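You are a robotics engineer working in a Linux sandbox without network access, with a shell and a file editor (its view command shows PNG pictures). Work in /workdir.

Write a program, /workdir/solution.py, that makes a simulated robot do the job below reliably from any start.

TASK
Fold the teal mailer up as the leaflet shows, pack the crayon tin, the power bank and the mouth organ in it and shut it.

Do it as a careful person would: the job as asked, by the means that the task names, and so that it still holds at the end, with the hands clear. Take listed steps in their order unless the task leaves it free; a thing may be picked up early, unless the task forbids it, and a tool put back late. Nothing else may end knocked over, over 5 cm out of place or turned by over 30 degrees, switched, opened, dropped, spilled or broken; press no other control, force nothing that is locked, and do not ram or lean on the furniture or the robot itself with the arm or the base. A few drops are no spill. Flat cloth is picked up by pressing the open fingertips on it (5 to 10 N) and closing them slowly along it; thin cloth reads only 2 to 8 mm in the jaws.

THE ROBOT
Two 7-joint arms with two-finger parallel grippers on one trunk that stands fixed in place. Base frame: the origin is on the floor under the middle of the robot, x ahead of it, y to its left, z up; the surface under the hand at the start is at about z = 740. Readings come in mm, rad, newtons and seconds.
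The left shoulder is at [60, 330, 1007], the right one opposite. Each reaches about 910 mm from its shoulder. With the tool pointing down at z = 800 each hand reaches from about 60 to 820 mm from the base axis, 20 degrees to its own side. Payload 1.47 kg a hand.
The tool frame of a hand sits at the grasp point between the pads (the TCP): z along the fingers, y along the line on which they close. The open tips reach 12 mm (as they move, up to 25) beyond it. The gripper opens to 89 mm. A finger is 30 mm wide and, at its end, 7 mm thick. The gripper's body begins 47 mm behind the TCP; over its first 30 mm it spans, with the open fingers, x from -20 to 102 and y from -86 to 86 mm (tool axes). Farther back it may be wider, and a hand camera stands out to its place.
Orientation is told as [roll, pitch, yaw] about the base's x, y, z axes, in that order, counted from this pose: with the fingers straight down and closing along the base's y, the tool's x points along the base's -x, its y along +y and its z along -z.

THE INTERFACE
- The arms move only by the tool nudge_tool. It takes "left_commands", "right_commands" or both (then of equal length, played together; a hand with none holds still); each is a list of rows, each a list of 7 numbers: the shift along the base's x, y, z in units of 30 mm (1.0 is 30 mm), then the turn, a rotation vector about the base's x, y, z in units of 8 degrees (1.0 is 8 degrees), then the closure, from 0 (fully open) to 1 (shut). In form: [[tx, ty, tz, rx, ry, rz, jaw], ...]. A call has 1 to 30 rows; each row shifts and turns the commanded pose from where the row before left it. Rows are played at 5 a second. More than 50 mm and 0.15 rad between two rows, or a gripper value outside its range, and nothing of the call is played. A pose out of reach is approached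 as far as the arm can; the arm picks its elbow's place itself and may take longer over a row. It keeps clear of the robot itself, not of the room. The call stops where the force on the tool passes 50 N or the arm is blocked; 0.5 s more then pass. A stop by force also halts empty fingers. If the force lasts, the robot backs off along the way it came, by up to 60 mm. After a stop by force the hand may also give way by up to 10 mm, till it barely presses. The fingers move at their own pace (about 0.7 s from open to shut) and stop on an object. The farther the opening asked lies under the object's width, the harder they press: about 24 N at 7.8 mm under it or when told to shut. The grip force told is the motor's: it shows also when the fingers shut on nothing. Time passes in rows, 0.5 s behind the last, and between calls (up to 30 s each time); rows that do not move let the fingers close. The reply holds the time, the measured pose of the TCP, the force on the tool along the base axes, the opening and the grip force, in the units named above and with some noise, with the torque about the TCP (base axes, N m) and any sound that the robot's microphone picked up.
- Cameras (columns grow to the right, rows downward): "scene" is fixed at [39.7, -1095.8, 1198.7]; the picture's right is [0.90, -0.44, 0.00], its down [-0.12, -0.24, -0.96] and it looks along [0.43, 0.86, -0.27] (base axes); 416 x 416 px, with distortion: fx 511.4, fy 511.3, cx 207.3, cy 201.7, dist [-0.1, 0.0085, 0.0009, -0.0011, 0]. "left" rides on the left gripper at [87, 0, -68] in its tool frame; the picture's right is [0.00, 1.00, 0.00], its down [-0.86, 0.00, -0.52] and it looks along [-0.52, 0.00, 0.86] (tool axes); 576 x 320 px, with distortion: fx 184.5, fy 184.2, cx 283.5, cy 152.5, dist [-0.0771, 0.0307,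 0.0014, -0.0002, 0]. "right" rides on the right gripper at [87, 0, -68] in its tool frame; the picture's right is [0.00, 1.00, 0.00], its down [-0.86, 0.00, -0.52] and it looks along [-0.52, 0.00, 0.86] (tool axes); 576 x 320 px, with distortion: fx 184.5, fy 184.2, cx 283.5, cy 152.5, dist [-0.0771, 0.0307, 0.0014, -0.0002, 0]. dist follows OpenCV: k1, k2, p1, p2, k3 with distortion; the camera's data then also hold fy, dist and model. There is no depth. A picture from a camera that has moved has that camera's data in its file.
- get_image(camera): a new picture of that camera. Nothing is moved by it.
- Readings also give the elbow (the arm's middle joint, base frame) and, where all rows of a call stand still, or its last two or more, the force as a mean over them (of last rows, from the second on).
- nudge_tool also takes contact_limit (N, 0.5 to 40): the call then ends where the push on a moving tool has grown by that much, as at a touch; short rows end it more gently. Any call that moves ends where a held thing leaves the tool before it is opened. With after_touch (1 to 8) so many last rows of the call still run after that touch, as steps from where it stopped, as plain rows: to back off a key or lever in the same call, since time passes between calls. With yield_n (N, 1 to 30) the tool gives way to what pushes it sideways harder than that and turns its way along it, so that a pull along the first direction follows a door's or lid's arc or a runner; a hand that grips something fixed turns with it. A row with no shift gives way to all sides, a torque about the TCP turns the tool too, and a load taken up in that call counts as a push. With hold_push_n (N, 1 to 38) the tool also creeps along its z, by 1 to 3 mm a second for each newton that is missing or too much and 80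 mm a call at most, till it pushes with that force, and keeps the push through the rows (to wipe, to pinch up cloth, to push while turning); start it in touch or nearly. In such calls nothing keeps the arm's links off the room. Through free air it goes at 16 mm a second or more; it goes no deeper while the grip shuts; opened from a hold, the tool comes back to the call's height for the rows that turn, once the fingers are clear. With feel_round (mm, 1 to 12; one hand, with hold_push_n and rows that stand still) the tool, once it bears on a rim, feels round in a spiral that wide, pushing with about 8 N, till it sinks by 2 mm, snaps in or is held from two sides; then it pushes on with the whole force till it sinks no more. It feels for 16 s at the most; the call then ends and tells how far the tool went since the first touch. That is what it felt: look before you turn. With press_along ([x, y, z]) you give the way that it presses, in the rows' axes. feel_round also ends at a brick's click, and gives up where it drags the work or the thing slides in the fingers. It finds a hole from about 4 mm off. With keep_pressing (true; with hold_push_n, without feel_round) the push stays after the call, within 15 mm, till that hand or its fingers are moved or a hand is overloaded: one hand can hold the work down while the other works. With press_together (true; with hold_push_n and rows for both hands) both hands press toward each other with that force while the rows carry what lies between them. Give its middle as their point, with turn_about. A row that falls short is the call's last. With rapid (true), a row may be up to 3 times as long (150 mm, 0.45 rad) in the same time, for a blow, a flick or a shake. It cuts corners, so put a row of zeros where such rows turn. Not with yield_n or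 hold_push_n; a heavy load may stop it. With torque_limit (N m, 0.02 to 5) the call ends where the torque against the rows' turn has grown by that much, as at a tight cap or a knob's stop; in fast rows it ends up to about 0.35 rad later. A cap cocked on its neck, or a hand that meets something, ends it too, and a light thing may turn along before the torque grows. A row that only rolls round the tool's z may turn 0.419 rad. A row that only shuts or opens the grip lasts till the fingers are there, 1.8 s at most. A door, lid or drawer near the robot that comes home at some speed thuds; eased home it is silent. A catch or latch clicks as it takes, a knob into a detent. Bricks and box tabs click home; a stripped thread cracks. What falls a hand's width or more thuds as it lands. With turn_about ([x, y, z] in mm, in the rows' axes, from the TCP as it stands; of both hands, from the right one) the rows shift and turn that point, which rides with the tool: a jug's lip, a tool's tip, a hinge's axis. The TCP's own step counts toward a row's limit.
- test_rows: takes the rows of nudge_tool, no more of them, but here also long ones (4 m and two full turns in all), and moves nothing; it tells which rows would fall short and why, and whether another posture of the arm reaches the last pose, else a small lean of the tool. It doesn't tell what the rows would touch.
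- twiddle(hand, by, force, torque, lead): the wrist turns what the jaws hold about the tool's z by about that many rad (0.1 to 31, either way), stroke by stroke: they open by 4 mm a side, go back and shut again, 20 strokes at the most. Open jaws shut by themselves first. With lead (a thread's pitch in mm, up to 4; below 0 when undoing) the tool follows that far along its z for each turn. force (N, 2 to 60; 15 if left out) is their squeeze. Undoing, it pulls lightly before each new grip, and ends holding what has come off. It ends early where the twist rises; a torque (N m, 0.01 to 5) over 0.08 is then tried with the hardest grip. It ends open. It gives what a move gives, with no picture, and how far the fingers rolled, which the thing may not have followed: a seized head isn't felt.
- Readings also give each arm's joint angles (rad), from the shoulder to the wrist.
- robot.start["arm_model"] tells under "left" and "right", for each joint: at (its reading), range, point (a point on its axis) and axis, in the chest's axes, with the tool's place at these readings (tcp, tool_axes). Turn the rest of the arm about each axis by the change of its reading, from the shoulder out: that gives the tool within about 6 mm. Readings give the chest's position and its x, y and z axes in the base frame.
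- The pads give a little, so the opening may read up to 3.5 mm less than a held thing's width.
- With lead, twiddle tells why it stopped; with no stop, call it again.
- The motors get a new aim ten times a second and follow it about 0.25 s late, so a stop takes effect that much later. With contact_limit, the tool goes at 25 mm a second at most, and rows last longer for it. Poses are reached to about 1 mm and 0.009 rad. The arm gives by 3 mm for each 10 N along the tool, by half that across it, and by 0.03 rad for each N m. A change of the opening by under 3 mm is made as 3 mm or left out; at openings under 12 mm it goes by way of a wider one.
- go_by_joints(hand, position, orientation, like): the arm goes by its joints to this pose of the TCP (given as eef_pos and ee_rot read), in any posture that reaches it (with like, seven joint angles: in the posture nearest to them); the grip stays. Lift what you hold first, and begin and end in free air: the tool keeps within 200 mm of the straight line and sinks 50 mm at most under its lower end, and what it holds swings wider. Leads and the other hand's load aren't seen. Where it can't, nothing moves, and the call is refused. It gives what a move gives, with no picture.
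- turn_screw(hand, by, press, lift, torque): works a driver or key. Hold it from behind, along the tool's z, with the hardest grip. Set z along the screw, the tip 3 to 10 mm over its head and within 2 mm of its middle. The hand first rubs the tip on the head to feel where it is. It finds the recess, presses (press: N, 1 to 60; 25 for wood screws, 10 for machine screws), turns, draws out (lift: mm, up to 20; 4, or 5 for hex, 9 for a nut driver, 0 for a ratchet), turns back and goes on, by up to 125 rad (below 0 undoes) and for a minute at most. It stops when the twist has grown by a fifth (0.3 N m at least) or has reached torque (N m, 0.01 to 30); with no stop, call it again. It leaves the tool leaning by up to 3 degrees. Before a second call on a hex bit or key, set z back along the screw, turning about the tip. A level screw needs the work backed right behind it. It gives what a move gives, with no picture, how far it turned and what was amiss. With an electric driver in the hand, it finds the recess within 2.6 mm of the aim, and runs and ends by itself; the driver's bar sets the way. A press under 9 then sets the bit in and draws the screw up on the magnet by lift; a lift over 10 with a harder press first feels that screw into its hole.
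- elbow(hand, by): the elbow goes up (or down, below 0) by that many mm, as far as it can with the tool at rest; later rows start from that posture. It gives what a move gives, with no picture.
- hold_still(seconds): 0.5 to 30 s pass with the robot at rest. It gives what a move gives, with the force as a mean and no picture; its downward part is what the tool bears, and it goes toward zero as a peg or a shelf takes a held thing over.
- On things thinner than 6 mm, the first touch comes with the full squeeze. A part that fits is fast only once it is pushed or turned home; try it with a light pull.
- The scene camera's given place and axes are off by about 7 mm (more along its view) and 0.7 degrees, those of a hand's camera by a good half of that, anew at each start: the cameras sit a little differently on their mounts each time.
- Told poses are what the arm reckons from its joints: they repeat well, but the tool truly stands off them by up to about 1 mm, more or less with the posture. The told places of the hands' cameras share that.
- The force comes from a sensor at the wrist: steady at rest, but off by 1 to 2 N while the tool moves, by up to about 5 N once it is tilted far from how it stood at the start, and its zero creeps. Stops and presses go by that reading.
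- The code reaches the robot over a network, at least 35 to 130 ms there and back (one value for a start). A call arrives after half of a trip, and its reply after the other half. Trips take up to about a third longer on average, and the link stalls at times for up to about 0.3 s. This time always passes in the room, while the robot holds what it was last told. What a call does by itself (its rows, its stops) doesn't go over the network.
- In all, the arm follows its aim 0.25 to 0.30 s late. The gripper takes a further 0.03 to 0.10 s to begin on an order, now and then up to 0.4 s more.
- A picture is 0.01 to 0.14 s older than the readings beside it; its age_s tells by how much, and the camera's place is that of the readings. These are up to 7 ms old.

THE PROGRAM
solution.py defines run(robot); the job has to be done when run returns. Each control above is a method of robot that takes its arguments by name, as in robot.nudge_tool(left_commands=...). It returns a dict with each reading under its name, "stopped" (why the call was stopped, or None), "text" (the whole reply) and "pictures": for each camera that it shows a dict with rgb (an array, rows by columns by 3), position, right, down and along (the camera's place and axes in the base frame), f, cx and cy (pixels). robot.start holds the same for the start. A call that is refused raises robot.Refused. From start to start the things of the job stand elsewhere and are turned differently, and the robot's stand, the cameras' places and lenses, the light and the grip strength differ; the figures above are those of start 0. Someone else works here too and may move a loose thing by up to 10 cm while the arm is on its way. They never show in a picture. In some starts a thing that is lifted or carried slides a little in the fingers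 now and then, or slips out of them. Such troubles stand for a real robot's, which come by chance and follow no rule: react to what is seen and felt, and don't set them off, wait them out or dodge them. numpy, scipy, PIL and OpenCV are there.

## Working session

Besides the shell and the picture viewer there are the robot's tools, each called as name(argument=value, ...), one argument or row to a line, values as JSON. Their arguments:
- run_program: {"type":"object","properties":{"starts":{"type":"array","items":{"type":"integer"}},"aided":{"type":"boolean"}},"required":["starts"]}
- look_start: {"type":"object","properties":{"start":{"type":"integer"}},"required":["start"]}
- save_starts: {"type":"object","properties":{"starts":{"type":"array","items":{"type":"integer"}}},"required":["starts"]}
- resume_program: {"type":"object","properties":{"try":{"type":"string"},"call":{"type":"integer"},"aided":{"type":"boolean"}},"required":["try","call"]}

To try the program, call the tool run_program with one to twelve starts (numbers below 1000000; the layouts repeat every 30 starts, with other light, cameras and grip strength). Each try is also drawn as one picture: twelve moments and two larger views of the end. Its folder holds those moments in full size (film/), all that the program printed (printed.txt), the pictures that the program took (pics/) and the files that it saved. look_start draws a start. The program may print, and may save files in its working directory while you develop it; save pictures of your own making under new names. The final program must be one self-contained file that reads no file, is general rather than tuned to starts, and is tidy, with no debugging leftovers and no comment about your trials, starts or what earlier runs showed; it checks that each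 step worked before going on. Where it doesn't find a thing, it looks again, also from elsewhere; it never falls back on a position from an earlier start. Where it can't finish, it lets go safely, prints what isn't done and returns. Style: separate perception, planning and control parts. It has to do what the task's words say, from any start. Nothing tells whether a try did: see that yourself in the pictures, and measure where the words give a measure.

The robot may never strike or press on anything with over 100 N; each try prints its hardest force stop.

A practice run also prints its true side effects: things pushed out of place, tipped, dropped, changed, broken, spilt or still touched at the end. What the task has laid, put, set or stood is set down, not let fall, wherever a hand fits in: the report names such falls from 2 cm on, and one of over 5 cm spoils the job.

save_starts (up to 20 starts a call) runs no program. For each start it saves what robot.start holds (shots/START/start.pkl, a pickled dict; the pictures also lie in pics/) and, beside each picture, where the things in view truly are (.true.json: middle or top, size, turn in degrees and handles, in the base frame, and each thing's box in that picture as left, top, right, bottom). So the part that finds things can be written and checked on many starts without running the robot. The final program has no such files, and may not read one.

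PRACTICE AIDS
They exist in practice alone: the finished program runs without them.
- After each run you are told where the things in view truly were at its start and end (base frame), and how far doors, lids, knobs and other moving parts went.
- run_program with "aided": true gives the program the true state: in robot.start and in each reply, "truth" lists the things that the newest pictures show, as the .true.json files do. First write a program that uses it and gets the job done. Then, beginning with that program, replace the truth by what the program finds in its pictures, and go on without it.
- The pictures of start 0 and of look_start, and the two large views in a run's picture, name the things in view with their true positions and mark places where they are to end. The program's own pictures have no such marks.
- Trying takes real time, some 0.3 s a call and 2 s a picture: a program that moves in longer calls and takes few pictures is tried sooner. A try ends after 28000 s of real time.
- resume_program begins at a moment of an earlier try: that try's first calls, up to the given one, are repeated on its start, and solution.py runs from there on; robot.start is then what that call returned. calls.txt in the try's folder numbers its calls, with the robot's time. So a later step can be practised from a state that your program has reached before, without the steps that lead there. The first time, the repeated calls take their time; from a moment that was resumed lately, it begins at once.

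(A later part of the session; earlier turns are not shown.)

run_program(
  starts=[14,22,9,24],
  aided=true,
)

```text
start 14: the program ran to its end; ended at 778 s after 383 calls; force stops 1, the hardest at 66 N; side effects: none; picture: runs/037_start14/film.png
truly, at the start (base frame, mm): teal mailer middle [439.0, 1.0, 741.0], turned -110.0 degrees; crayon tin middle [649.0, -248.0, 748.0], turned -6.0 degrees; teal mailer inside top [443.0, 0.0, 743.0], turned -110.0 degrees; power bank middle [496.0, -311.0, 748.0], turned 132.0 degrees; mouth organ middle [455.0, 364.0, 749.0], turned 91.0 degrees; teal mailer left outer wall middle [483.0, 119.0, 741.0], turned to -0.0 degrees (shut 90.0, open 0.0); teal mailer left front ear middle [397.0, 139.0, 741.0], turned to -0.0 degrees (shut 90.0, open 0.0); teal mailer left wall top middle [495.0, 153.0, 741.0], turned to 0.0 degrees (shut 90.0, open 0.0); teal mailer left inner wall middle [507.0, 186.0, 741.0], turned to 0.0 degrees (shut 90.0, open 0.0); teal mailer left back ear middle [561.0, 79.0, 741.0], turned to 0.0 degrees (shut 90.0, open 0.0); teal mailer front wall middle [356.0, 32.0, 741.0], turned to 0.0 degrees (shut 90.0, open 0.0); teal mailer back wall middle [523.0, -30.0, 741.0], turned to -0.0 degrees (shut 90.0, open 0.0); teal mailer left lid wing middle [641.0, 39.0, 741.0], turned to 0.0 degrees (shut 90.0, open 0.0); teal mailer right wall top middle [383.0, -151.0, 741.0], turned to 0.0 degrees (shut 90.0, open 0.0); teal mailer right inner wall middle [371.0, -184.0, 741.0], turned to 0.0 degrees (shut 90.0, open 0.0); teal mailer right back ear middle [481.0, -137.0, 741.0], turned to 0.0 degrees (shut 90.0, open 0.0)
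truly, at the end (base frame, mm): teal mailer middle [304.0, -5.0, 741.0], turned -90.0 degrees; crayon tin middle [613.0, -411.0, 748.0], turned -5.0 degrees; teal mailer inside top [308.0, -5.0, 743.0], turned -90.0 degrees; power bank middle [474.0, -409.0, 748.0], turned 132.0 degrees; mouth organ middle [459.0, 407.0, 749.0], turned 91.0 degrees; teal mailer left lid wing middle [400.0, 100.0, 847.0], turned to 0.0 degrees (shut 90.0, open 0.0); teal mailer right lid wing middle [399.0, -112.0, 848.0], turned to 1.0 degrees (shut 90.0, open 0.0); teal mailer tuck flap middle [456.0, -6.0, 909.0], turned to -0.0 degrees (shut 90.0, open 0.0); teal mailer lid middle [400.0, -6.0, 847.0], turned to -40.6 degrees (shut 90.0, open 0.0); teal mailer right wall top middle [304.0, -96.0, 806.0], turned to 91.5 degrees (shut 90.0, open 0.0); teal mailer left back ear middle [337.0, 84.0, 773.0], turned to 90.2 degrees (shut 90.0, open 0.0); teal mailer right back ear middle [336.0, -96.0, 773.0], turned to 89.5 degrees (shut 90.0, open 0.0); teal mailer right outer wall middle [304.0, -99.0, 774.0], turned to 89.6 degrees (shut 90.0, open 0.0); teal mailer right inner wall middle [304.0, -92.0, 774.0], turned to 87.9 degrees (shut 90.0, open 0.0); teal mailer left front ear middle [273.0, 86.0, 772.0], turned to 87.3 degrees (shut 90.0, open 0.0); teal mailer back wall middle [362.0, -6.0, 774.0], turned to 88.2 degrees (shut 90.0, open 0.0)
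truly, parts that move: teal mailer left outer wall turns from 90 (shut) to 0 (open) degrees: -0 at the start, -0 to 1.5 on the way, 0.4 at the end; teal mailer left front ear turns from 90 (shut) to 0 (open) degrees: -0 at the start, -47.4 to 149.9 on the way, 87.3 at the end; teal mailer left wall top turns from 90 (shut) to 0 (open) degrees: 0 at the start, 0 to 0 on the way, 0 at the end; teal mailer left inner wall turns from 90 (shut) to 0 (open) degrees: 0 at the start, 0 to 0 on the way, 0 at the end; teal mailer left back ear turns from 90 (shut) to 0 (open) degrees: 0 at the start, -70.7 to 151.9 on the way, 90.2 at the end; teal mailer front wall turns from 90 (shut) to 0 (open) degrees: 0 at the start, -8.1 to 151.7 on the way, 90.4 at the end; teal mailer back wall turns from 90 (shut) to 0 (open) degrees: -0 at the start, -1.5 to 158.7 on the way, 88.2 at the end; teal mailer left lid wing turns from 90 (shut) to 0 (open) degrees: 0 at the start, 0 to 0 on the way, 0 at the end
While trying to roll the right side wall over and lock it: stopped in row 5 (left hand): the force on the tool passed its limit at 66 N (the readings are from after the stop); the commanded pose is now the measured one
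Stopped: could not roll the right side wall over and lock it. Not done: roll the right side wall over and lock it; roll the left side wall over and lock it; push the box onto the table; pack the crayon tin; pack the power bank; pack the mouth organ; fold the tuck flap; fold the wings; shut the lid.

start 22: the program ran to its end; ended at 957 s after 441 calls; force stops 0; side effects: none; picture: runs/037_start22/film.png
truly, at the start (base frame, mm): teal mailer middle [562.0, -19.0, 741.0], turned -76.0 degrees; crayon tin middle [576.0, -363.0, 748.0], turned -116.0 degrees; teal mailer inside top [566.0, -18.0, 743.0], turned -76.0 degrees; power bank middle [728.0, -293.0, 748.0], turned 149.0 degrees; mouth organ middle [713.0, 315.0, 749.0], turned -168.0 degrees; teal mailer right front ear middle [504.0, -151.0, 741.0], turned to -0.0 degrees (shut 90.0, open 0.0); teal mailer front wall middle [476.0, -40.0, 741.0], turned to 0.0 degrees (shut 90.0, open 0.0); teal mailer right outer wall middle [591.0, -141.0, 741.0], turned to -0.0 degrees (shut 90.0, open 0.0); teal mailer right wall top middle [600.0, -176.0, 741.0], turned to 0.0 degrees (shut 90.0, open 0.0); teal mailer left front ear middle [449.0, 72.0, 741.0], turned to -0.0 degrees (shut 90.0, open 0.0); teal mailer right inner wall middle [608.0, -210.0, 741.0], turned to 0.0 degrees (shut 90.0, open 0.0); teal mailer left wall top middle [524.0, 139.0, 741.0], turned to 0.0 degrees (shut 90.0, open 0.0); teal mailer left outer wall middle [532.0, 104.0, 741.0], turned to -0.0 degrees (shut 90.0, open 0.0); teal mailer left inner wall middle [515.0, 173.0, 741.0], turned to 0.0 degrees (shut 90.0, open 0.0); teal mailer right back ear middle [674.0, -110.0, 741.0], turned to 0.0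 degrees (shut 90.0, open 0.0); teal mailer left back ear middle [620.0, 114.0, 741.0], turned to 0.0 degrees (shut 90.0, open 0.0)
truly, at the end (base frame, mm): teal mailer left wall top middle [507.0, 86.0, 806.0], turned to 93.7 degrees (shut 90.0, open 0.0); teal mailer right wall top middle [502.0, -94.0, 806.0], turned to 93.9 degrees (shut 90.0, open 0.0); teal mailer left lid wing middle [507.0, 76.0, 781.0], turned to 95.4 degrees (shut 90.0, open 0.0); teal mailer right lid wing middle [503.0, -84.0, 781.0], turned to 95.2 degrees (shut 90.0, open 0.0); teal mailer left outer wall middle [507.0, 90.0, 774.0], turned to 89.6 degrees (shut 90.0, open 0.0); teal mailer right outer wall middle [502.0, -97.0, 774.0], turned to 89.6 degrees (shut 90.0, open 0.0); teal mailer left inner wall middle [507.0, 82.0, 774.0], turned to 85.6 degrees (shut 90.0, open 0.0); teal mailer right inner wall middle [502.0, -90.0, 774.0], turned to 85.5 degrees (shut 90.0, open 0.0); teal mailer lid middle [504.0, -4.0, 805.0], turned to 90.0 degrees (shut 90.0, open 0.0); teal mailer back wall middle [560.0, -5.0, 774.0], turned to 91.2 degrees (shut 90.0, open 0.0); teal mailer front wall middle [447.0, -2.0, 774.0], turned to 89.2 degrees (shut 90.0, open 0.0)
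truly, parts that move: teal mailer right front ear turns from 90 (shut) to 0 (open) degrees: -0 at the start, -46.3 to 152.2 on the way, 89.5 at the end; teal mailer front wall turns from 90 (shut) to 0 (open) degrees: 0 at the start, -6.9 to 151.4 on the way, 89.2 at the end; teal mailer right outer wall turns from 90 (shut) to 0 (open) degrees: -0 at the start, -0 to 90.4 on the way, 89.6 at the end; teal mailer right wall top turns from 90 (shut) to 0 (open) degrees: 0 at the start, 0 to 94.2 on the way, 93.9 at the end; teal mailer left front ear turns from 90 (shut) to 0 (open) degrees: -0 at the start, -46.3 to 150.6 on the way, 89.5 at the end; teal mailer right inner wall turns from 90 (shut) to 0 (open) degrees: 0 at the start, 0 to 102.4 on the way, 85.5 at the end; teal mailer left wall top turns from 90 (shut) to 0 (open) degrees: 0 at the start, 0 to 99.3 on the way, 93.7 at the end; teal mailer left outer wall turns from 90 (shut) to 0 (open) degrees: -0 at the start, -0 to 90.4 on the way, 89.6 at the end

start 9: the program ran to its end; ended at 896 s after 405 calls; force stops 0; side effects: none; picture: runs/037_start9/film.png
truly, at the start (base frame, mm): teal mailer middle [701.0, -32.0, 741.0], turned 96.0 degrees; crayon tin middle [690.0, -369.0, 748.0], turned 28.0 degrees; teal mailer inside top [697.0, -32.0, 743.0], turned 96.0 degrees; power bank middle [544.0, -265.0, 748.0], turned 19.0 degrees; mouth organ middle [611.0, 270.0, 749.0], turned 118.0 degrees; teal mailer right lid wing middle [514.0, 55.0, 741.0], turned to 0.0 degrees (shut 90.0, open 0.0); teal mailer right back ear middle [601.0, 74.0, 741.0], turned to 0.0 degrees (shut 90.0, open 0.0); teal mailer tuck flap middle [442.0, -59.0, 741.0], turned to -0.0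 degrees (shut 90.0, open 0.0); teal mailer lid middle [525.0, -50.0, 741.0], turned to -0.0 degrees (shut 90.0, open 0.0); teal mailer back wall middle [612.0, -41.0, 741.0], turned to -0.0 degrees (shut 90.0, open 0.0); teal mailer left lid wing middle [536.0, -155.0, 741.0], turned to 0.0 degrees (shut 90.0, open 0.0); teal mailer right wall top middle [684.0, 129.0, 741.0], turned to 0.0 degrees (shut 90.0, open 0.0); teal mailer right inner wall middle [680.0, 164.0, 741.0], turned to 0.0 degrees (shut 90.0, open 0.0); teal mailer right outer wall middle [688.0, 94.0, 741.0], turned to -0.0 degrees (shut 90.0, open 0.0); teal mailer left back ear middle [625.0, -155.0, 741.0], turned to 0.0 degrees (shut 90.0, open 0.0); teal mailer right front ear middle [776.0, 92.0, 741.0], turned to -0.0 degrees (shut 90.0, open 0.0)
truly, at the end (base frame, mm): teal mailer middle [450.0, 7.0, 741.0], turned -86.0 degrees; crayon tin middle [690.0, -369.0, 748.0], turned 28.0 degrees; teal mailer inside top [454.0, 8.0, 743.0], turned -86.0 degrees; power bank middle [549.0, -410.0, 748.0], turned 18.0 degrees; mouth organ middle [611.0, 408.0, 749.0], turned 118.0 degrees; teal mailer left lid wing middle [536.0, 120.0, 849.0], turned to 0.0 degrees (shut 90.0, open 0.0); teal mailer right lid wing middle [550.0, -92.0, 849.0], turned to 1.2 degrees (shut 90.0, open 0.0); teal mailer tuck flap middle [596.0, 18.0, 913.0], turned to -0.0 degrees (shut 90.0, open 0.0); teal mailer lid middle [543.0, 14.0, 849.0], turned to -38.4 degrees (shut 90.0, open 0.0); teal mailer left inner wall middle [442.0, 118.0, 808.0], turned to 51.7 degrees (shut 90.0, open 0.0); teal mailer right wall top middle [456.0, -83.0, 806.0], turned to 91.1 degrees (shut 90.0, open 0.0); teal mailer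 left wall top middle [440.0, 147.0, 790.0], turned to 55.8 degrees (shut 90.0, open 0.0); teal mailer right back ear middle [488.0, -80.0, 773.0], turned to 89.5 degrees (shut 90.0, open 0.0); teal mailer left back ear middle [476.0, 99.0, 773.0], turned to 90.3 degrees (shut 90.0, open 0.0); teal mailer right outer wall middle [456.0, -86.0, 774.0], turned to 89.6 degrees (shut 90.0, open 0.0); teal mailer right inner wall middle [456.0, -79.0, 774.0], turned to 88.2 degrees (shut 90.0, open 0.0)
truly, parts that move: teal mailer right lid wing turns from 90 (shut) to 0 (open) degrees: 0 at the start, 0 to 6.3 on the way, 1.2 at the end; teal mailer right back ear turns from 90 (shut) to 0 (open) degrees: 0 at the start, -56.3 to 149.6 on the way, 89.5 at the end; teal mailer tuck flap turns from 90 (shut) to 0 (open) degrees: -0 at the start, -0 to -0 on the way, -0 at the end; teal mailer lid turns from 90 (shut) to 0 (open) degrees: -0 at the start, -73.1 to 10.5 on the way, -38.4 at the end; teal mailer back wall turns from 90 (shut) to 0 (open) degrees: -0 at the start, -1.6 to 154.2 on the way, 88.6 at the end; teal mailer left lid wing turns from 90 (shut) to 0 (open) degrees: 0 at the start, 0 to 0 on the way, 0 at the end; teal mailer right wall top turns from 90 (shut) to 0 (open) degrees: 0 at the start, 0 to 91.9 on the way, 91.1 at the end; teal mailer right inner wall turns from 90 (shut) to 0 (open) degrees: 0 at the start, 0 to 100.2 on the way, 88.2 at the end
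While trying to lay the blank out at the table's edge: stopped in row 6 (right hand): the held thing left the tool; the commanded pose is now the measured one
While trying to roll the left side wall over and lock it: the left hand fell short
Stopped: could not roll the left side wall over and lock it. Not done: roll the left side wall over and lock it; push the box onto the table; pack the crayon tin; pack the power bank; pack the mouth organ; fold the tuck flap; fold the wings; shut the lid.

start 24: the program ran to its end; ended at 788 s after 348 calls; force stops 0; side effects: none; picture: runs/037_start24/film.png
truly, at the start (base frame, mm): teal mailer middle [583.0, 202.0, 741.0], turned -169.0 degrees; crayon tin middle [655.0, -151.0, 748.0], turned 100.0 degrees; teal mailer inside top [584.0, 198.0, 743.0], turned -169.0 degrees; power bank middle [474.0, -118.0, 748.0], turned -47.0 degrees; mouth organ middle [573.0, 419.0, 749.0], turned -88.0 degrees; teal mailer right lid wing middle [512.0, 9.0, 741.0], turned to 0.0 degrees (shut 90.0, open 0.0); teal mailer right back ear middle [486.0, 94.0, 741.0], turned to 0.0 degrees (shut 90.0, open 0.0); teal mailer tuck flap middle [632.0, -54.0, 741.0], turned to -0.0 degrees (shut 90.0, open 0.0); teal mailer lid middle [616.0, 29.0, 741.0], turned to -0.0 degrees (shut 90.0, open 0.0); teal mailer right front ear middle [454.0, 267.0, 741.0], turned to -0.0 degrees (shut 90.0, open 0.0); teal mailer front wall middle [566.0, 289.0, 741.0], turned to 0.0 degrees (shut 90.0, open 0.0); teal mailer back wall middle [600.0, 114.0, 741.0], turned to -0.0 degrees (shut 90.0, open 0.0); teal mailer right wall top middle [424.0, 172.0, 741.0], turned to 0.0 degrees (shut 90.0, open 0.0); teal mailer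 right inner wall middle [389.0, 165.0, 741.0], turned to 0.0 degrees (shut 90.0, open 0.0); teal mailer right outer wall middle [459.0, 178.0, 741.0], turned to -0.0 degrees (shut 90.0, open 0.0); teal mailer left front ear middle [680.0, 310.0, 741.0], turned to -0.0 degrees (shut 90.0, open 0.0)
truly, at the end (base frame, mm): teal mailer middle [351.0, 8.0, 741.0], turned -90.0 degrees; crayon tin middle [663.0, -408.0, 748.0], turned 100.0 degrees; teal mailer inside top [355.0, 8.0, 743.0], turned -90.0 degrees; power bank middle [466.0, -408.0, 748.0], turned -47.0 degrees; mouth organ middle [573.0, 419.0, 749.0], turned -88.0 degrees; teal mailer left lid wing middle [447.0, 114.0, 847.0], turned to 0.0 degrees (shut 90.0, open 0.0); teal mailer right lid wing middle [448.0, -98.0, 847.0], turned to 1.0 degrees (shut 90.0, open 0.0); teal mailer tuck flap middle [504.0, 8.0, 908.0], turned to -0.0 degrees (shut 90.0, open 0.0); teal mailer right inner wall middle [352.0, -106.0, 804.0], turned to 58.3 degrees (shut 90.0, open 0.0); teal mailer lid middle [447.0, 8.0, 847.0], turned to -40.6 degrees (shut 90.0, open 0.0); teal mailer right wall top middle [352.0, -135.0, 787.0], turned to 55.5 degrees (shut 90.0, open 0.0); teal mailer right back ear middle [384.0, -84.0, 774.0], turned to 84.9 degrees (shut 90.0, open 0.0); teal mailer left back ear middle [383.0, 98.0, 774.0], turned to 89.5 degrees (shut 90.0, open 0.0); teal mailer right outer wall middle [352.0, -111.0, 763.0], turned to 40.4 degrees (shut 90.0, open 0.0); teal mailer right front ear middle [318.0, -83.0, 774.0], turned to 89.5 degrees (shut 90.0, open 0.0); teal mailer left front ear middle [317.0, 98.0, 774.0], turned to 89.1 degrees (shut 90.0, open 0.0)
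truly, parts that move: teal mailer right lid wing turns from 90 (shut) to 0 (open) degrees: 0 at the start, 0 to 6.7 on the way, 1 at the end; teal mailer right back ear turns from 90 (shut) to 0 (open) degrees: 0 at the start, -71.6 to 152.1 on the way, 84.9 at the end; teal mailer tuck flap turns from 90 (shut) to 0 (open) degrees: -0 at the start, -0 to -0 on the way, -0 at the end; teal mailer lid turns from 90 (shut) to 0 (open) degrees: -0 at the start, -77.4 to 10.3 on the way, -40.6 at the end; teal mailer right front ear turns from 90 (shut) to 0 (open) degrees: -0 at the start, -44.2 to 150 on the way, 89.5 at the end; teal mailer front wall turns from 90 (shut) to 0 (open) degrees: 0 at the start, -6.2 to 150.8 on the way, 86.6 at the end; teal mailer back wall turns from 90 (shut) to 0 (open) degrees: -0 at the start, -1.1 to 159 on the way, 87.9 at the end; teal mailer right wall top turns from 90 (shut) to 0 (open) degrees: 0 at the start, 0 to 99.3 on the way, 55.5 at the end
While trying to roll the right side wall over and lock it: the right hand fell short
While trying to roll the right side wall over and lock it: the right hand fell short
Stopped: could not roll the right side wall over and lock it. Not done: roll the right side wall over and lock it; roll the left side wall over and lock it; push the box onto the table; pack the crayon tin; pack the power bank; pack the mouth organ; fold the tuck flap; fold the wings; shut the lid.
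```

```bash
cd /workdir; for s in 14 24; do echo "##### $s"; awk '/stand the walls/{p=1} p' runs/037_start$s/log.txt | head -90 | cut -c1-190; done
```

```text
##### 14
==== #184 stand the walls upright bW=83 fW=86 LbE=90 LfE=89 Lid=-39 RbE=90 RfE=89
#185 422s square_walls:1413 l(-91,28,130) r(92,28,131) M(0,0,1)y0 t0 
INPLACE True 149 1
#188 424s square_walls:1415 l(-93,28,71) r(91,28,72) 
#189 426s square_walls:1418 l(-91,29,63) F(-1,-2,5) r(92,28,63) F(0,-1,3) M(0,0,2)y0 t0 
#190 430s square_walls:wait 
#191 431s square_walls:1420 l(-92,28,89) r(93,28,89) M(0,0,1)y0 t0 
#192 433s square_walls:1415 l(-92,-28,72) r(91,-29,72) 
#193 434s square_walls:1418 l(-92,-27,63) F(0,1,3) r(92,-27,63) F(0,1,3) 
#194 435s square_walls:1418 l(-92,-29,60) F(0,0,3) r(92,-28,60) F(0,0,4) M(0,-8,1)y0 t0 fW=92
#195 436s square_walls:1418 l(-92,-28,59) F(1,0,3) r(92,-28,60) F(2,0,7) 
#196 441s square_walls:wait 
#197 442s square_walls:1420 l(-92,-29,88) r(92,-29,87) M(0,-9,1)y0 t0 
#198 444s look:1143 l(-130,65,240) r(130,51,240) 
SEE 0.2,0.7,0.0 f=91(91) b=84(84) Lid=-39(-39)
#201 448s square_walls:1413 l(-91,27,131) r(91,27,130) M(0,-1,1)y-0 t0 
INPLACE True 147 1
#204 449s square_walls:1415 l(-93,29,72) r(92,28,72) 
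#205 451s square_walls:1418 l(-91,28,63) F(-1,-1,5) r(92,28,63) F(0,-1,4) M(0,-1,2)y-0 t0 
#206 455s square_walls:wait M(0,0,2)y-0 t0 
#207 456s square_walls:1420 l(-92,29,90) r(92,28,89) M(0,0,1)y-0 t0 
#208 458s square_walls:1415 l(-92,-29,72) r(91,-29,72) 
#209 459s square_walls:1418 l(-92,-28,62) r(92,-28,63) 
#210 460s square_walls:1418 l(-91,-28,61) F(0,1,3) r(92,-27,62) F(1,0,5) M(0,-1,1)y-0 t0 
#211 465s square_walls:wait 
#212 466s square_walls:1420 l(-92,-29,89) r(93,-29,89) LfE=88
#213 469s look:1143 l(-131,66,239) r(130,51,239) 
SEE 0.0,0.4,0.1 f=91(91) b=84(85) Lid=-39(-39)
#216 472s square_walls:1413 l(-92,28,130) r(91,28,130) M(0,0,1)y-0 t0 
INPLACE True 144 3
#219 473s square_walls:1415 l(-92,28,72) r(93,27,71) 
#220 475s square_walls:1418 l(-92,28,64) F(0,-1,5) r(91,29,63) M(0,0,2)y1 t0 
#221 479s square_walls:wait 
#222 480s square_walls:1420 l(-93,27,88) r(92,27,90) M(0,1,1)y1 t0 
#223 482s square_walls:1415 l(-91,-28,72) r(92,-28,71) 
#224 483s square_walls:1418 l(-92,-27,62) r(92,-27,62) 
#225 484s square_walls:1418 l(-92,-27,61) F(0,2,4) r(92,-28,62) F(0,0,3) M(0,0,1)y1 t0 
#226 485s square_walls:1418 l(-92,-27,61) F(-3,1,11) r(92,-27,62) F(1,-1,10) 
#227 490s square_walls:wait 
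#228 491s square_walls:1420 l(-93,-31,86) r(93,-29,85) M(0,-1,1)y1 t0 
#229 494s look:1143 l(-130,67,240) r(130,50,240) 
SEE 0.5,0.5,-0.2 f=92(91) b=85(85) Lid=-38(-39)
#232 497s square_walls:1413 l(-91,27,130) r(91,28,130) M(0,0,1)y0 t0 
INPLACE True 144 4
#235 498s square_walls:1415 l(-93,28,72) r(93,28,72) 
#236 500s square_walls:1418 l(-91,28,64) F(0,-1,3) r(92,28,63) F(0,-1,3) M(0,0,2)y0 t0 bW=85
#237 501s square_walls:1418 l(-91,28,63) F(-1,-4,11) r(91,27,62) F(1,-3,8) 
#238 505s square_walls:wait 
#239 506s square_walls:1420 l(-93,27,86) r(93,28,87) M(0,1,1)y0 t0 
#240 508s square_walls:1415 l(-92,-28,72) r(92,-28,72) 
#241 509s square_walls:1418 l(-92,-28,62) r(91,-27,62) M(0,0,1)y0 t0 
#242 510s square_walls:1418 l(-92,-27,62) F(-1,1,4) r(92,-28,62) F(0,1,4) 
#243 511s square_walls:1418 l(-92,-27,61) F(-2,2,8) r(92,-28,62) F(1,-1,11) 
#244 516s square_walls:wait 
#245 517s square_walls:1420 l(-93,-31,85) r(92,-29,85) M(-1,-1,1)y0 t0 RfE=87
#246 520s look:1143 l(-130,68,240) r(130,49,240) 
SEE 0.3,0.2,0.1 f=91(91) b=86(86) Lid=-39(-39)
==== #248 roll the right side wall over and lock it bW=86 fW=91 LbE=90 LfE=87 Lid=-39 RbE=89 RfE=87
#249 525s slide_to:1298 l(-200,75,9) r(199,77,9) M(0,0,1)y-0 t0 
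INPLACE True 30 0
#252 527s slide_to:1299 l(-200,77,0) r(199,76,0) 
#253 529s slide_to:1300 l(-198,37,0) r(202,8,0) M(-5,-45,2)y-4 t0 
#254 530s slide_to:1302 l(-197,42,61) r(202,12,60) 
#255 535s look:1143 l(-131,57,240) r(129,58,240) M(-1,0,2)y0 t0 
SEE 1.1,1.1,-0.2
#258 540s roll_side_wa:1431 l(-40,3,87) r(200,-48,54) J46,-33,-47,175,8,37,2 M(-1,-1,2)y0 t0 
INPLACE True 104 1
#261 541s roll_side_wa:1432 l(-41,3,13) 
#262 542s roll_side_wa:1432 l(-40,3,7) M(-1,-1,1)y0 t0 
#265 546s roll_side_wa:hold l(-40,3,6) F(1,-1,24) 
#266 548s roll_side_wa:1433 r(178,-46,-6) J91,-22,-82,173,29,16,-15 
#267 551s roll_side_wa:1434 r(167,-47,62) J53,-33,-45,175,13,33,6 RiW=8 RoW=17 RWt=8
#268 555s roll_side_wa:1435 r(22,-47,131) F(2,-1,2) RfE=90 RiW=13 RoW=90 RWt=25
#269 558s roll_side_wa:wait 
#270 562s roll_side_wa:1438 r(256,-47,98) RiW=1
#271 564s roll_side_wa:1442 r(206,-8,54) o36 RoW=49 RWt=11
#272 568s roll_side_wa:1443 r(80,-8,68) F(0,1,2) o36 RiW=9 RoW=90 RWt=86
#273 571s roll_side_wa:1444 r(79,-9,30) o36 RiW=52 RWt=96
#275 573s roll_side_wa:1446 r(83,-7,30) o24 RiW=63
#276 575s roll_side_wa:1446 r(85,-7,30) F(-6,0,5) o19 RiW=82 RWt=84
#277 577s roll_side_wa:1446 r(86,-7,30) F(-8,-4,13) o18 
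#278 578s roll_side_wa:1449 r(86,-7,30) F(-10,-6,21) o17 M(0,-1,1)y0 t0 RiW=90 RWt=79
#279 580s roll_side_wa:1449 r(91,-7,23) o10 M(1,0,3)y0 t1 RiW=100 STOP stopped in row 5 (left hand): the force on the tool passed its limit a SOUND heard: click, click
#280 583s let_go:1105 l(-57,8,187) o12 M(0,0,2)y0 t0 bW=88 RWt=81
#281 587s let_go:1105 r(90,-21,193) o21 M(0,0,1)y0 t0 RiW=98
#282 591s look:1143 l(-131,57,239) r(130,59,240) 
SEE 0.5,1.2,-0.3 f=89(90) b=89(88) Lid=-41(-40) Tk=-2(-0) LfE=86(87) LbE=93(90) LWg=-1(0) Lo=8(1) Lt=-15(0) Li=2(0) RfE=84(90) RbE=84(90) RWg=1(1) Ro=128(90) Rt=38(81) Ri=-4(98)
#285 599s roll_side_wa:1431 l(-40,3,88) r(200,-46,54) J48,-34,-50,175,6,36,2 M(0,-1,1)y0 t0 
INPLACE True 98 3
#288 600s roll_side_wa:1432 l(-40,3,13) 
##### 24
==== #185 stand the walls upright bW=83 fW=84 LbE=91 LfE=90 Lid=-39 RbE=90 RfE=89
#186 452s square_walls:1413 l(-91,28,130) r(91,28,130) M(0,0,1)y0 t0 
INPLACE True 151 3
#189 454s square_walls:1415 l(-93,28,72) r(92,28,72) 
#190 456s square_walls:1418 l(-92,28,63) F(-1,-1,2) r(92,28,63) F(1,0,2) M(0,0,2)y0 t0 
#191 457s square_walls:1418 l(-91,28,62) F(-1,-2,6) r(92,28,62) F(1,-2,6) 
#192 461s square_walls:wait M(0,1,2)y0 t0 
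#193 463s square_walls:1420 l(-93,28,87) r(92,28,87) M(0,1,1)y0 t0 
#194 464s square_walls:1415 l(-92,-28,72) r(92,-27,72) 
#195 466s square_walls:1418 l(-92,-27,63) r(91,-28,63) F(1,1,3) M(0,0,1)y0 t0 
#196 467s square_walls:1418 l(-92,-29,60) r(93,-27,60) M(0,-9,1)y0 t0 fW=92 RfE=87
#197 469s square_walls:1418 l(-93,-27,58) r(92,-28,59) F(1,1,3) LfE=88
#198 470s square_walls:1418 l(-92,-28,58) F(-2,1,4) r(91,-28,59) F(1,0,6) M(0,-10,1)y0 t0 
#199 475s square_walls:wait 
#200 476s square_walls:1420 l(-91,-29,89) r(92,-29,86) 
#201 479s look:1143 l(-131,63,239) r(131,54,240) 
SEE 0.1,-0.4,0.3 f=90(91) b=84(84) Lid=-39(-39)
#204 482s square_walls:1413 l(-92,29,131) r(92,28,130) M(0,0,1)y-0 t0 
INPLACE True 146 2
#207 484s square_walls:1415 l(-92,28,73) r(91,28,72) 
#208 486s square_walls:1418 l(-91,27,63) r(92,27,62) F(0,-1,3) M(0,0,2)y-0 t0 bW=85
#209 487s square_walls:1418 l(-93,28,60) r(92,29,60) M(-1,8,1)y1 t0 bW=91 LbE=89
#210 488s square_walls:1418 l(-91,29,59) F(-1,-1,3) r(93,27,59) M(-1,9,1)y-0 t0 
#211 489s square_walls:1418 l(-91,29,59) F(0,0,5) r(92,28,58) F(2,-1,4) 
#212 494s square_walls:wait 
#213 495s square_walls:1420 l(-93,27,87) r(92,28,89) 
#214 497s square_walls:1415 l(-92,-28,73) r(92,-28,72) 
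#215 498s square_walls:1418 l(-92,-27,63) F(-1,1,2) r(92,-28,63) 
#216 499s square_walls:1418 l(-92,-27,62) F(-1,1,5) r(92,-27,62) F(2,1,5) M(-1,9,2)y1 t0 LfE=90
#217 504s square_walls:wait M(-1,9,1)y1 t0 
#218 505s square_walls:1420 l(-92,-29,87) r(92,-30,87) fW=90
#219 508s look:1143 l(-130,64,239) r(131,53,240) 
SEE 0.7,-0.4,-0.3 f=90(90) b=90(91) Lid=-39(-39)
==== #221 roll the right side wall over and lock it bW=91 fW=90 LbE=90 LfE=89 Lid=-39 RbE=90 RfE=87
#222 514s slide_to:1298 l(-199,76,8) r(199,77,8) M(-1,0,1)y0 t0 
INPLACE True 29 0
#225 515s slide_to:1299 l(-201,77,1) r(201,76,0) 
#226 518s slide_to:1300 l(-199,20,-0) r(201,1,1) M(-3,-57,2)y-3 t0 
#227 519s slide_to:1302 l(-199,26,60) r(200,6,61) 
#228 524s look:1143 l(-129,58,240) r(130,58,239) M(-1,0,2)y0 t0 bW=86
SEE 1.2,-0.1,-0.0
#231 529s roll_side_wa:1431 l(-41,3,87) r(201,-47,55) 
INPLACE True 105 1
#234 530s roll_side_wa:1432 l(-40,3,12) 
#235 532s roll_side_wa:1432 l(-42,3,7) M(-1,0,1)y0 t0 
#238 536s roll_side_wa:hold l(-42,3,6) F(0,-1,23) 
#239 538s roll_side_wa:1433 r(177,-46,-6) 
#240 540s roll_side_wa:1434 r(168,-47,62) RiW=8 RoW=16 RWt=9
#241 545s roll_side_wa:1435 r(22,-46,132) F(2,2,1) RfE=90 RiW=14 RoW=90 RWt=24
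#242 548s roll_side_wa:wait 
#243 552s roll_side_wa:1438 r(256,-47,98) RiW=1
#244 553s roll_side_wa:1442 r(206,-8,53) o36 RoW=49 RWt=11
#245 558s roll_side_wa:1443 r(80,-9,68) o36 RiW=11 RoW=89 RWt=85
#246 561s roll_side_wa:1444 r(79,-7,32) F(-1,1,2) o36 RiW=47 RWt=99
#247 562s roll_side_wa:1446 r(82,-8,29) F(-2,-1,4) o23 RiW=61
#248 564s roll_side_wa:1446 r(84,-7,30) F(-9,-1,5) o20 RiW=76 RWt=89
#249 566s roll_side_wa:1446 r(85,-7,30) F(-10,-5,15) o20 
#250 568s roll_side_wa:1449 r(86,-6,30) F(-16,-5,20) o20 M(0,1,1)y1 t0 RiW=78
#251 569s roll_side_wa:1449 r(86,-6,30) F(-16,-9,39) o20 RWt=87
#252 571s roll_side_wa:1450 r(95,-7,19) F(-11,0,12) o43 RiW=80
#253 572s roll_side_wa:1451 r(104,-11,82) o40 M(1,0,1)y1 t0 RiW=100 RWt=73
#254 574s press_wall_t:1462 r(87,-2,76) 
#255 576s press_wall_t:1465 r(87,-2,70) F(1,0,3) 
#256 577s press_wall_t:1465 r(87,-1,69) F(2,-2,9) 
#257 578s press_wall_t:1465 r(86,-1,69) F(4,-4,22) 
#258 580s press_wall_t:1466 r(88,-4,100) 
#259 581s roll_side_wa:1453 l(-41,3,97) M(0,-1,1)y1 t0 RbE=88 RiW=58 RoW=52 RWt=54
#260 586s look:1143 l(-130,58,240) r(130,58,240) 
SEE none
#263 592s roll_side_wa:1431 l(-41,2,86) r(200,-47,55) M(0,0,1)y0 t0 
INPLACE True 67 18
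#266 594s roll_side_wa:1432 l(-40,3,12) 
#267 595s roll_side_wa:1432 l(-41,3,7) 
#270 599s roll_side_wa:hold l(-40,3,6) F(0,0,24) 
#271 601s roll_side_wa:1433 r(178,-47,-6) 
#272 604s roll_side_wa:1434 r(168,-46,62) 
#273 608s roll_side_wa:1435 r(21,-47,131) 
#274 612s roll_side_wa:wait 
#275 616s roll_side_wa:1438 r(256,-46,98) 
#276 617s roll_side_wa:1442 r(206,-8,54) o36 
#277 622s roll_side_wa:1443 r(79,-8,69) F(1,-2,6) o36 RiW=60 RWt=58
#278 624s roll_side_wa:1444 r(76,-5,34) F(-2,3,8) o39 M(0,1,1)y0 t0 fW=86 RbE=115 RfE=135 RiW=67 RoW=54 RWt=52
#279 627s roll_side_wa:1446 r(83,-6,30) F(-1,5,9) o31 M(0,0,1)y0 t0 fW=84 RbE=83 RfE=123 RoW=44 RWt=55
#280 628s roll_side_wa:1446 r(86,-7,29) F(-4,7,11) o31 bW=88 RfE=120 RoW=40
#281 630s roll_side_wa:1446 r(87,-7,29) F(-3,6,19) o31 
#282 631s roll_side_wa:1449 r(88,-7,29) F(-5,5,23) o31 
#283 633s roll_side_wa:1449 r(88,-7,29) F(0,1,42) o30 RiW=72 RWt=52
#284 640s roll_side_wa:1450 r(87,-7,32) F(1,0,5) o43 RbE=93 RfE=127 RiW=67 RWt=56
#285 642s roll_side_wa:1451 r(100,-16,80) o40 M(0,0,1)y-1 t0 fW=81 RbE=84 RfE=90 RiW=46 RoW=51 RWt=44
#286 646s let_go:1105 l(-62,2,173) o12 M(0,0,1)y0 t0 bW=86
```

```bash
cd /workdir && for s in 22 9; do echo "##### $s"; awk '/roll the right/{p=1} /push the box/{p=0} p' runs/037_start$s/log.txt | grep -v "hold\|INPLACE\|143[1-8]" | head -60 | cut -c1-190; done
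```

```text
##### 22
==== #222 roll the right side wall over and lock it bW=85 fW=91 LbE=90 LfE=88 Lid=-39 RbE=90 RfE=90
#223 493s slide_to:1298 l(-200,77,11) r(199,76,9) M(0,-1,1)y0 t0 
#226 494s slide_to:1299 l(-200,76,-0) F(-1,-1,4) r(201,77,1) 
#227 498s slide_to:1300 l(-199,26,0) F(-1,-1,3) r(200,12,1) F(1,1,2) M(-2,-50,1)y-2 t0 
#228 499s slide_to:1302 l(-199,30,59) r(201,16,59) M(-2,-50,2)y-2 t0 
#229 504s look:1143 l(-130,57,240) r(129,58,240) M(-1,0,2)y-0 t0 
SEE 0.0,1.5,-0.3
#242 526s roll_side_wa:wait 
#244 531s roll_side_wa:1442 r(206,-9,53) o36 RoW=48
#245 536s roll_side_wa:1443 r(80,-7,67) o36 RiW=11 RoW=90 RWt=87
#246 538s roll_side_wa:1444 r(78,-8,31) o36 RiW=52 RWt=93
#247 540s roll_side_wa:1446 r(84,-7,30) F(2,1,2) o24 RiW=66
#248 542s roll_side_wa:1446 r(86,-7,30) F(0,1,5) o20 RiW=75 RWt=90
#249 543s roll_side_wa:1446 r(87,-7,30) F(-2,-1,12) o20 RiW=76
#250 545s roll_side_wa:1449 r(86,-7,30) F(-3,-3,19) o20 RiW=78 RWt=87
#251 546s roll_side_wa:1449 r(87,-7,29) F(-3,-7,33) o20 
#252 549s roll_side_wa:1450 r(88,-8,32) o40 RiW=102 RWt=77
#253 551s roll_side_wa:1451 r(97,-10,82) o40 
#254 552s press_wall_t:1462 r(87,-2,77) 
#255 553s press_wall_t:1465 r(87,-2,70) F(0,-1,4) bW=88 RiW=99 RWt=80 SOUND heard: click, click
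#256 554s press_wall_t:1465 r(86,-2,70) F(1,-3,11) 
#257 556s press_wall_t:1465 r(85,-2,68) F(1,-6,20) RiW=86 RWt=94
#258 557s press_wall_t:1466 r(90,-3,99) 
#259 558s roll_side_wa:1453 l(-41,2,96) M(0,-1,1)y0 t0 
#260 563s look:1143 l(-130,59,240) r(131,58,240) 
SEE -0.4,1.5,-0.2 f=90(91) b=88(88) Lid=-41(-40) Ro=86(90)
==== #262 roll the left side wall over and lock it bW=88 fW=91 LbE=90 LfE=88 Lid=-40 RbE=90 RfE=90 RiW=85 RoW=90 RWt=94
#273 586s roll_side_wa:wait 
#275 591s roll_side_wa:1442 l(-206,-9,53) o36 LoW=49 LWt=12
#276 596s roll_side_wa:1443 l(-79,-8,68) F(1,0,3) o36 LiW=11 LoW=90 LWt=85
#277 598s roll_side_wa:1444 l(-78,-8,32) F(2,1,2) o36 LiW=46 LWt=99
#278 600s roll_side_wa:1446 l(-83,-8,28) F(2,0,2) o24 LiW=60
#279 602s roll_side_wa:1446 l(-86,-8,29) F(6,-1,4) o18 LiW=85 LWt=82
#280 604s roll_side_wa:1446 l(-86,-8,29) F(7,-3,9) o18 
#281 606s roll_side_wa:1449 l(-91,-7,25) F(7,-2,8) o10 LiW=100 LWt=80 SOUND heard: click, click
#282 608s roll_side_wa:1450 l(-90,-7,26) o40 
#283 610s roll_side_wa:1451 l(-95,-8,92) o40 
#284 611s press_wall_t:1462 l(-87,-2,76) 
#285 613s press_wall_t:1465 l(-87,-2,70) 
#286 614s press_wall_t:1465 l(-86,-1,70) F(0,0,9) 
#287 615s press_wall_t:1465 l(-86,-2,68) F(-2,-4,20) LiW=86 LWt=94
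#288 616s press_wall_t:1466 l(-89,-4,100) 
#289 618s roll_side_wa:1453 r(41,2,95) M(0,-2,1)y0 t0 
#290 622s look:1143 l(-130,57,240) r(129,59,241) 
SEE -0.2,2.1,-0.4 f=89(90) b=90(89) Lid=-42(-40) Lo=87(90)
##### 9
==== #234 roll the right side wall over and lock it bW=85 fW=91 LbE=90 LfE=89 Lid=-37 RbE=88 RfE=89
#235 541s slide_to:1298 l(-200,77,8) r(199,77,10) M(-1,-1,1)y-0 t0 
#238 543s slide_to:1299 l(-200,77,1) r(200,76,0) F(0,1,3) 
#239 546s slide_to:1300 l(-200,18,1) F(0,1,3) r(200,8,0) F(0,2,4) M(-2,-54,2)y-1 t0 
#240 547s slide_to:1302 l(-200,23,60) r(200,15,59) 
#241 552s look:1143 l(-130,58,240) r(130,59,240) M(-1,0,2)y0 t0 bW=82
SEE 0.7,1.0,-0.4
#255 577s roll_side_wa:wait 
#257 582s roll_side_wa:1442 r(205,-9,54) o36 RoW=49 RWt=11
#258 587s roll_side_wa:1443 r(79,-8,68) F(1,0,4) o36 RiW=25 RoW=90 RWt=72
#259 589s roll_side_wa:1444 r(79,-8,31) o36 RiW=67 RWt=82
#261 592s roll_side_wa:1446 r(83,-8,29) o24 bW=84 RiW=71 RWt=88
#262 595s roll_side_wa:1446 r(87,-8,30) F(-2,1,4) o16 RiW=93 RWt=78
#263 596s roll_side_wa:1446 r(87,-8,30) F(-2,-2,12) o16 
#264 598s roll_side_wa:1449 r(90,-8,25) F(-3,0,7) o10 bW=87 RiW=100 RWt=80 SOUND heard: click, click
#265 601s roll_side_wa:1450 r(90,-8,26) o40 
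#266 603s roll_side_wa:1451 r(93,-9,92) o40 
#267 604s press_wall_t:1462 r(87,-3,76) 
#268 605s press_wall_t:1465 r(87,-1,70) F(1,-1,4) 
#269 607s press_wall_t:1465 r(87,-1,70) F(1,-1,8) 
#270 608s press_wall_t:1465 r(86,-1,69) F(3,-3,21) RiW=88 RWt=92
#271 609s press_wall_t:1466 r(89,-5,99) 
#272 610s roll_side_wa:1453 l(-41,3,97) M(-1,-1,1)y0 t0 
#273 615s look:1143 l(-130,57,240) r(130,58,240) 
SEE 0.2,1.2,-0.2 f=90(90) b=89(88) Lid=-39(-38) Ro=88(90)
==== #275 roll the left side wall over and lock it bW=88 fW=90 LbE=90 LfE=89 Lid=-38 RbE=90 RfE=90 RiW=88 RoW=90 RWt=91
#287 640s roll_side_wa:wait 
#289 645s roll_side_wa:1442 l(-205,-8,53) o36 LoW=49 LWt=11
#290 650s roll_side_wa:1443 l(-80,-9,67) F(0,-2,2) o36 LiW=10 LoW=90 LWt=86
#291 652s roll_side_wa:1444 l(-79,-8,32) o36 LiW=46 LWt=99
#293 655s roll_side_wa:1446 l(-83,-8,29) o25 LiW=61
#294 656s roll_side_wa:1446 l(-86,-8,29) F(4,-2,1) o20 LiW=76 LWt=89
#295 658s roll_side_wa:1446 l(-86,-8,30) F(7,-3,7) o20 
#296 660s roll_side_wa:1449 l(-86,-8,29) F(9,-5,14) o20 LiW=80 LWt=86
#297 661s roll_side_wa:1449 l(-86,-7,29) F(10,-9,27) o20 
#298 664s roll_side_wa:1450 l(-87,-8,31) o40 LiW=96 LWt=76
#299 665s roll_side_wa:1451 l(-100,-9,85) o40 LiW=52 LoW=52 LWt=56
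#300 667s press_wall_t:1462 l(-87,-2,76) LiW=54 LWt=59
#301 668s press_wall_t:1465 l(-86,-2,70) F(-1,-1,4) LiW=57 LoW=50 LWt=62
#302 669s press_wall_t:1465 l(-86,-2,70) F(-1,-3,10) 
#303 671s press_wall_t:1465 l(-86,-1,70) F(-3,-7,22) LbE=92 LiW=62 LWt=57
#304 672s press_wall_t:1466 l(-89,-4,98) LiW=52
#305 673s roll_side_wa:1453 r(41,3,96) 
#306 678s look:1143 l(-130,58,240) r(130,60,240) 
SEE -2.7,-0.5,-0.7 f=93(90) b=88(88) Lid=-40(-38) Lo=55(50)
#321 704s roll_side_wa:wait 
#323 709s roll_side_wa:1442 l(-206,-8,53) o36 
#324 714s roll_side_wa:1443 l(-80,-8,69) F(-1,-2,4) o37 LiW=56 LWt=63
#325 717s roll_side_wa:1444 l(-76,-6,34) F(1,1,7) o41 LbE=102 LfE=105 LiW=60 LWt=60
#326 719s roll_side_wa:1446 l(-83,-8,30) F(3,3,8) o30 LbE=84 LfE=92 LiW=61 LoW=42
#327 721s roll_side_wa:1446 l(-87,-8,29) F(3,0,11) o30 LoW=37 LWt=61
#328 723s roll_side_wa:1446 l(-88,-8,29) F(3,0,15) o30 
#329 724s roll_side_wa:1449 l(-88,-7,29) F(5,-1,20) o30 
#330 725s roll_side_wa:1449 l(-88,-8,28) F(3,-7,32) o30 LfE=90 LiW=63
#331 732s roll_side_wa:1450 l(-88,-7,32) F(0,-1,4) o45 LfE=88
#332 734s roll_side_wa:1451 l(-97,-13,81) o41 LiW=50 LoW=40 LWt=56
#334 737s press_wall_t:1462 l(-87,-2,76) M(4,3,1)y-1 t0 LiW=56 LWt=64
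#335 739s press_wall_t:1465 l(-86,-2,70) LiW=62
#336 740s press_wall_t:1465 l(-86,-2,69) F(0,-3,9) 
#337 741s press_wall_t:1465 l(-86,-2,69) F(-3,-8,22) LbE=88 LoW=30
```

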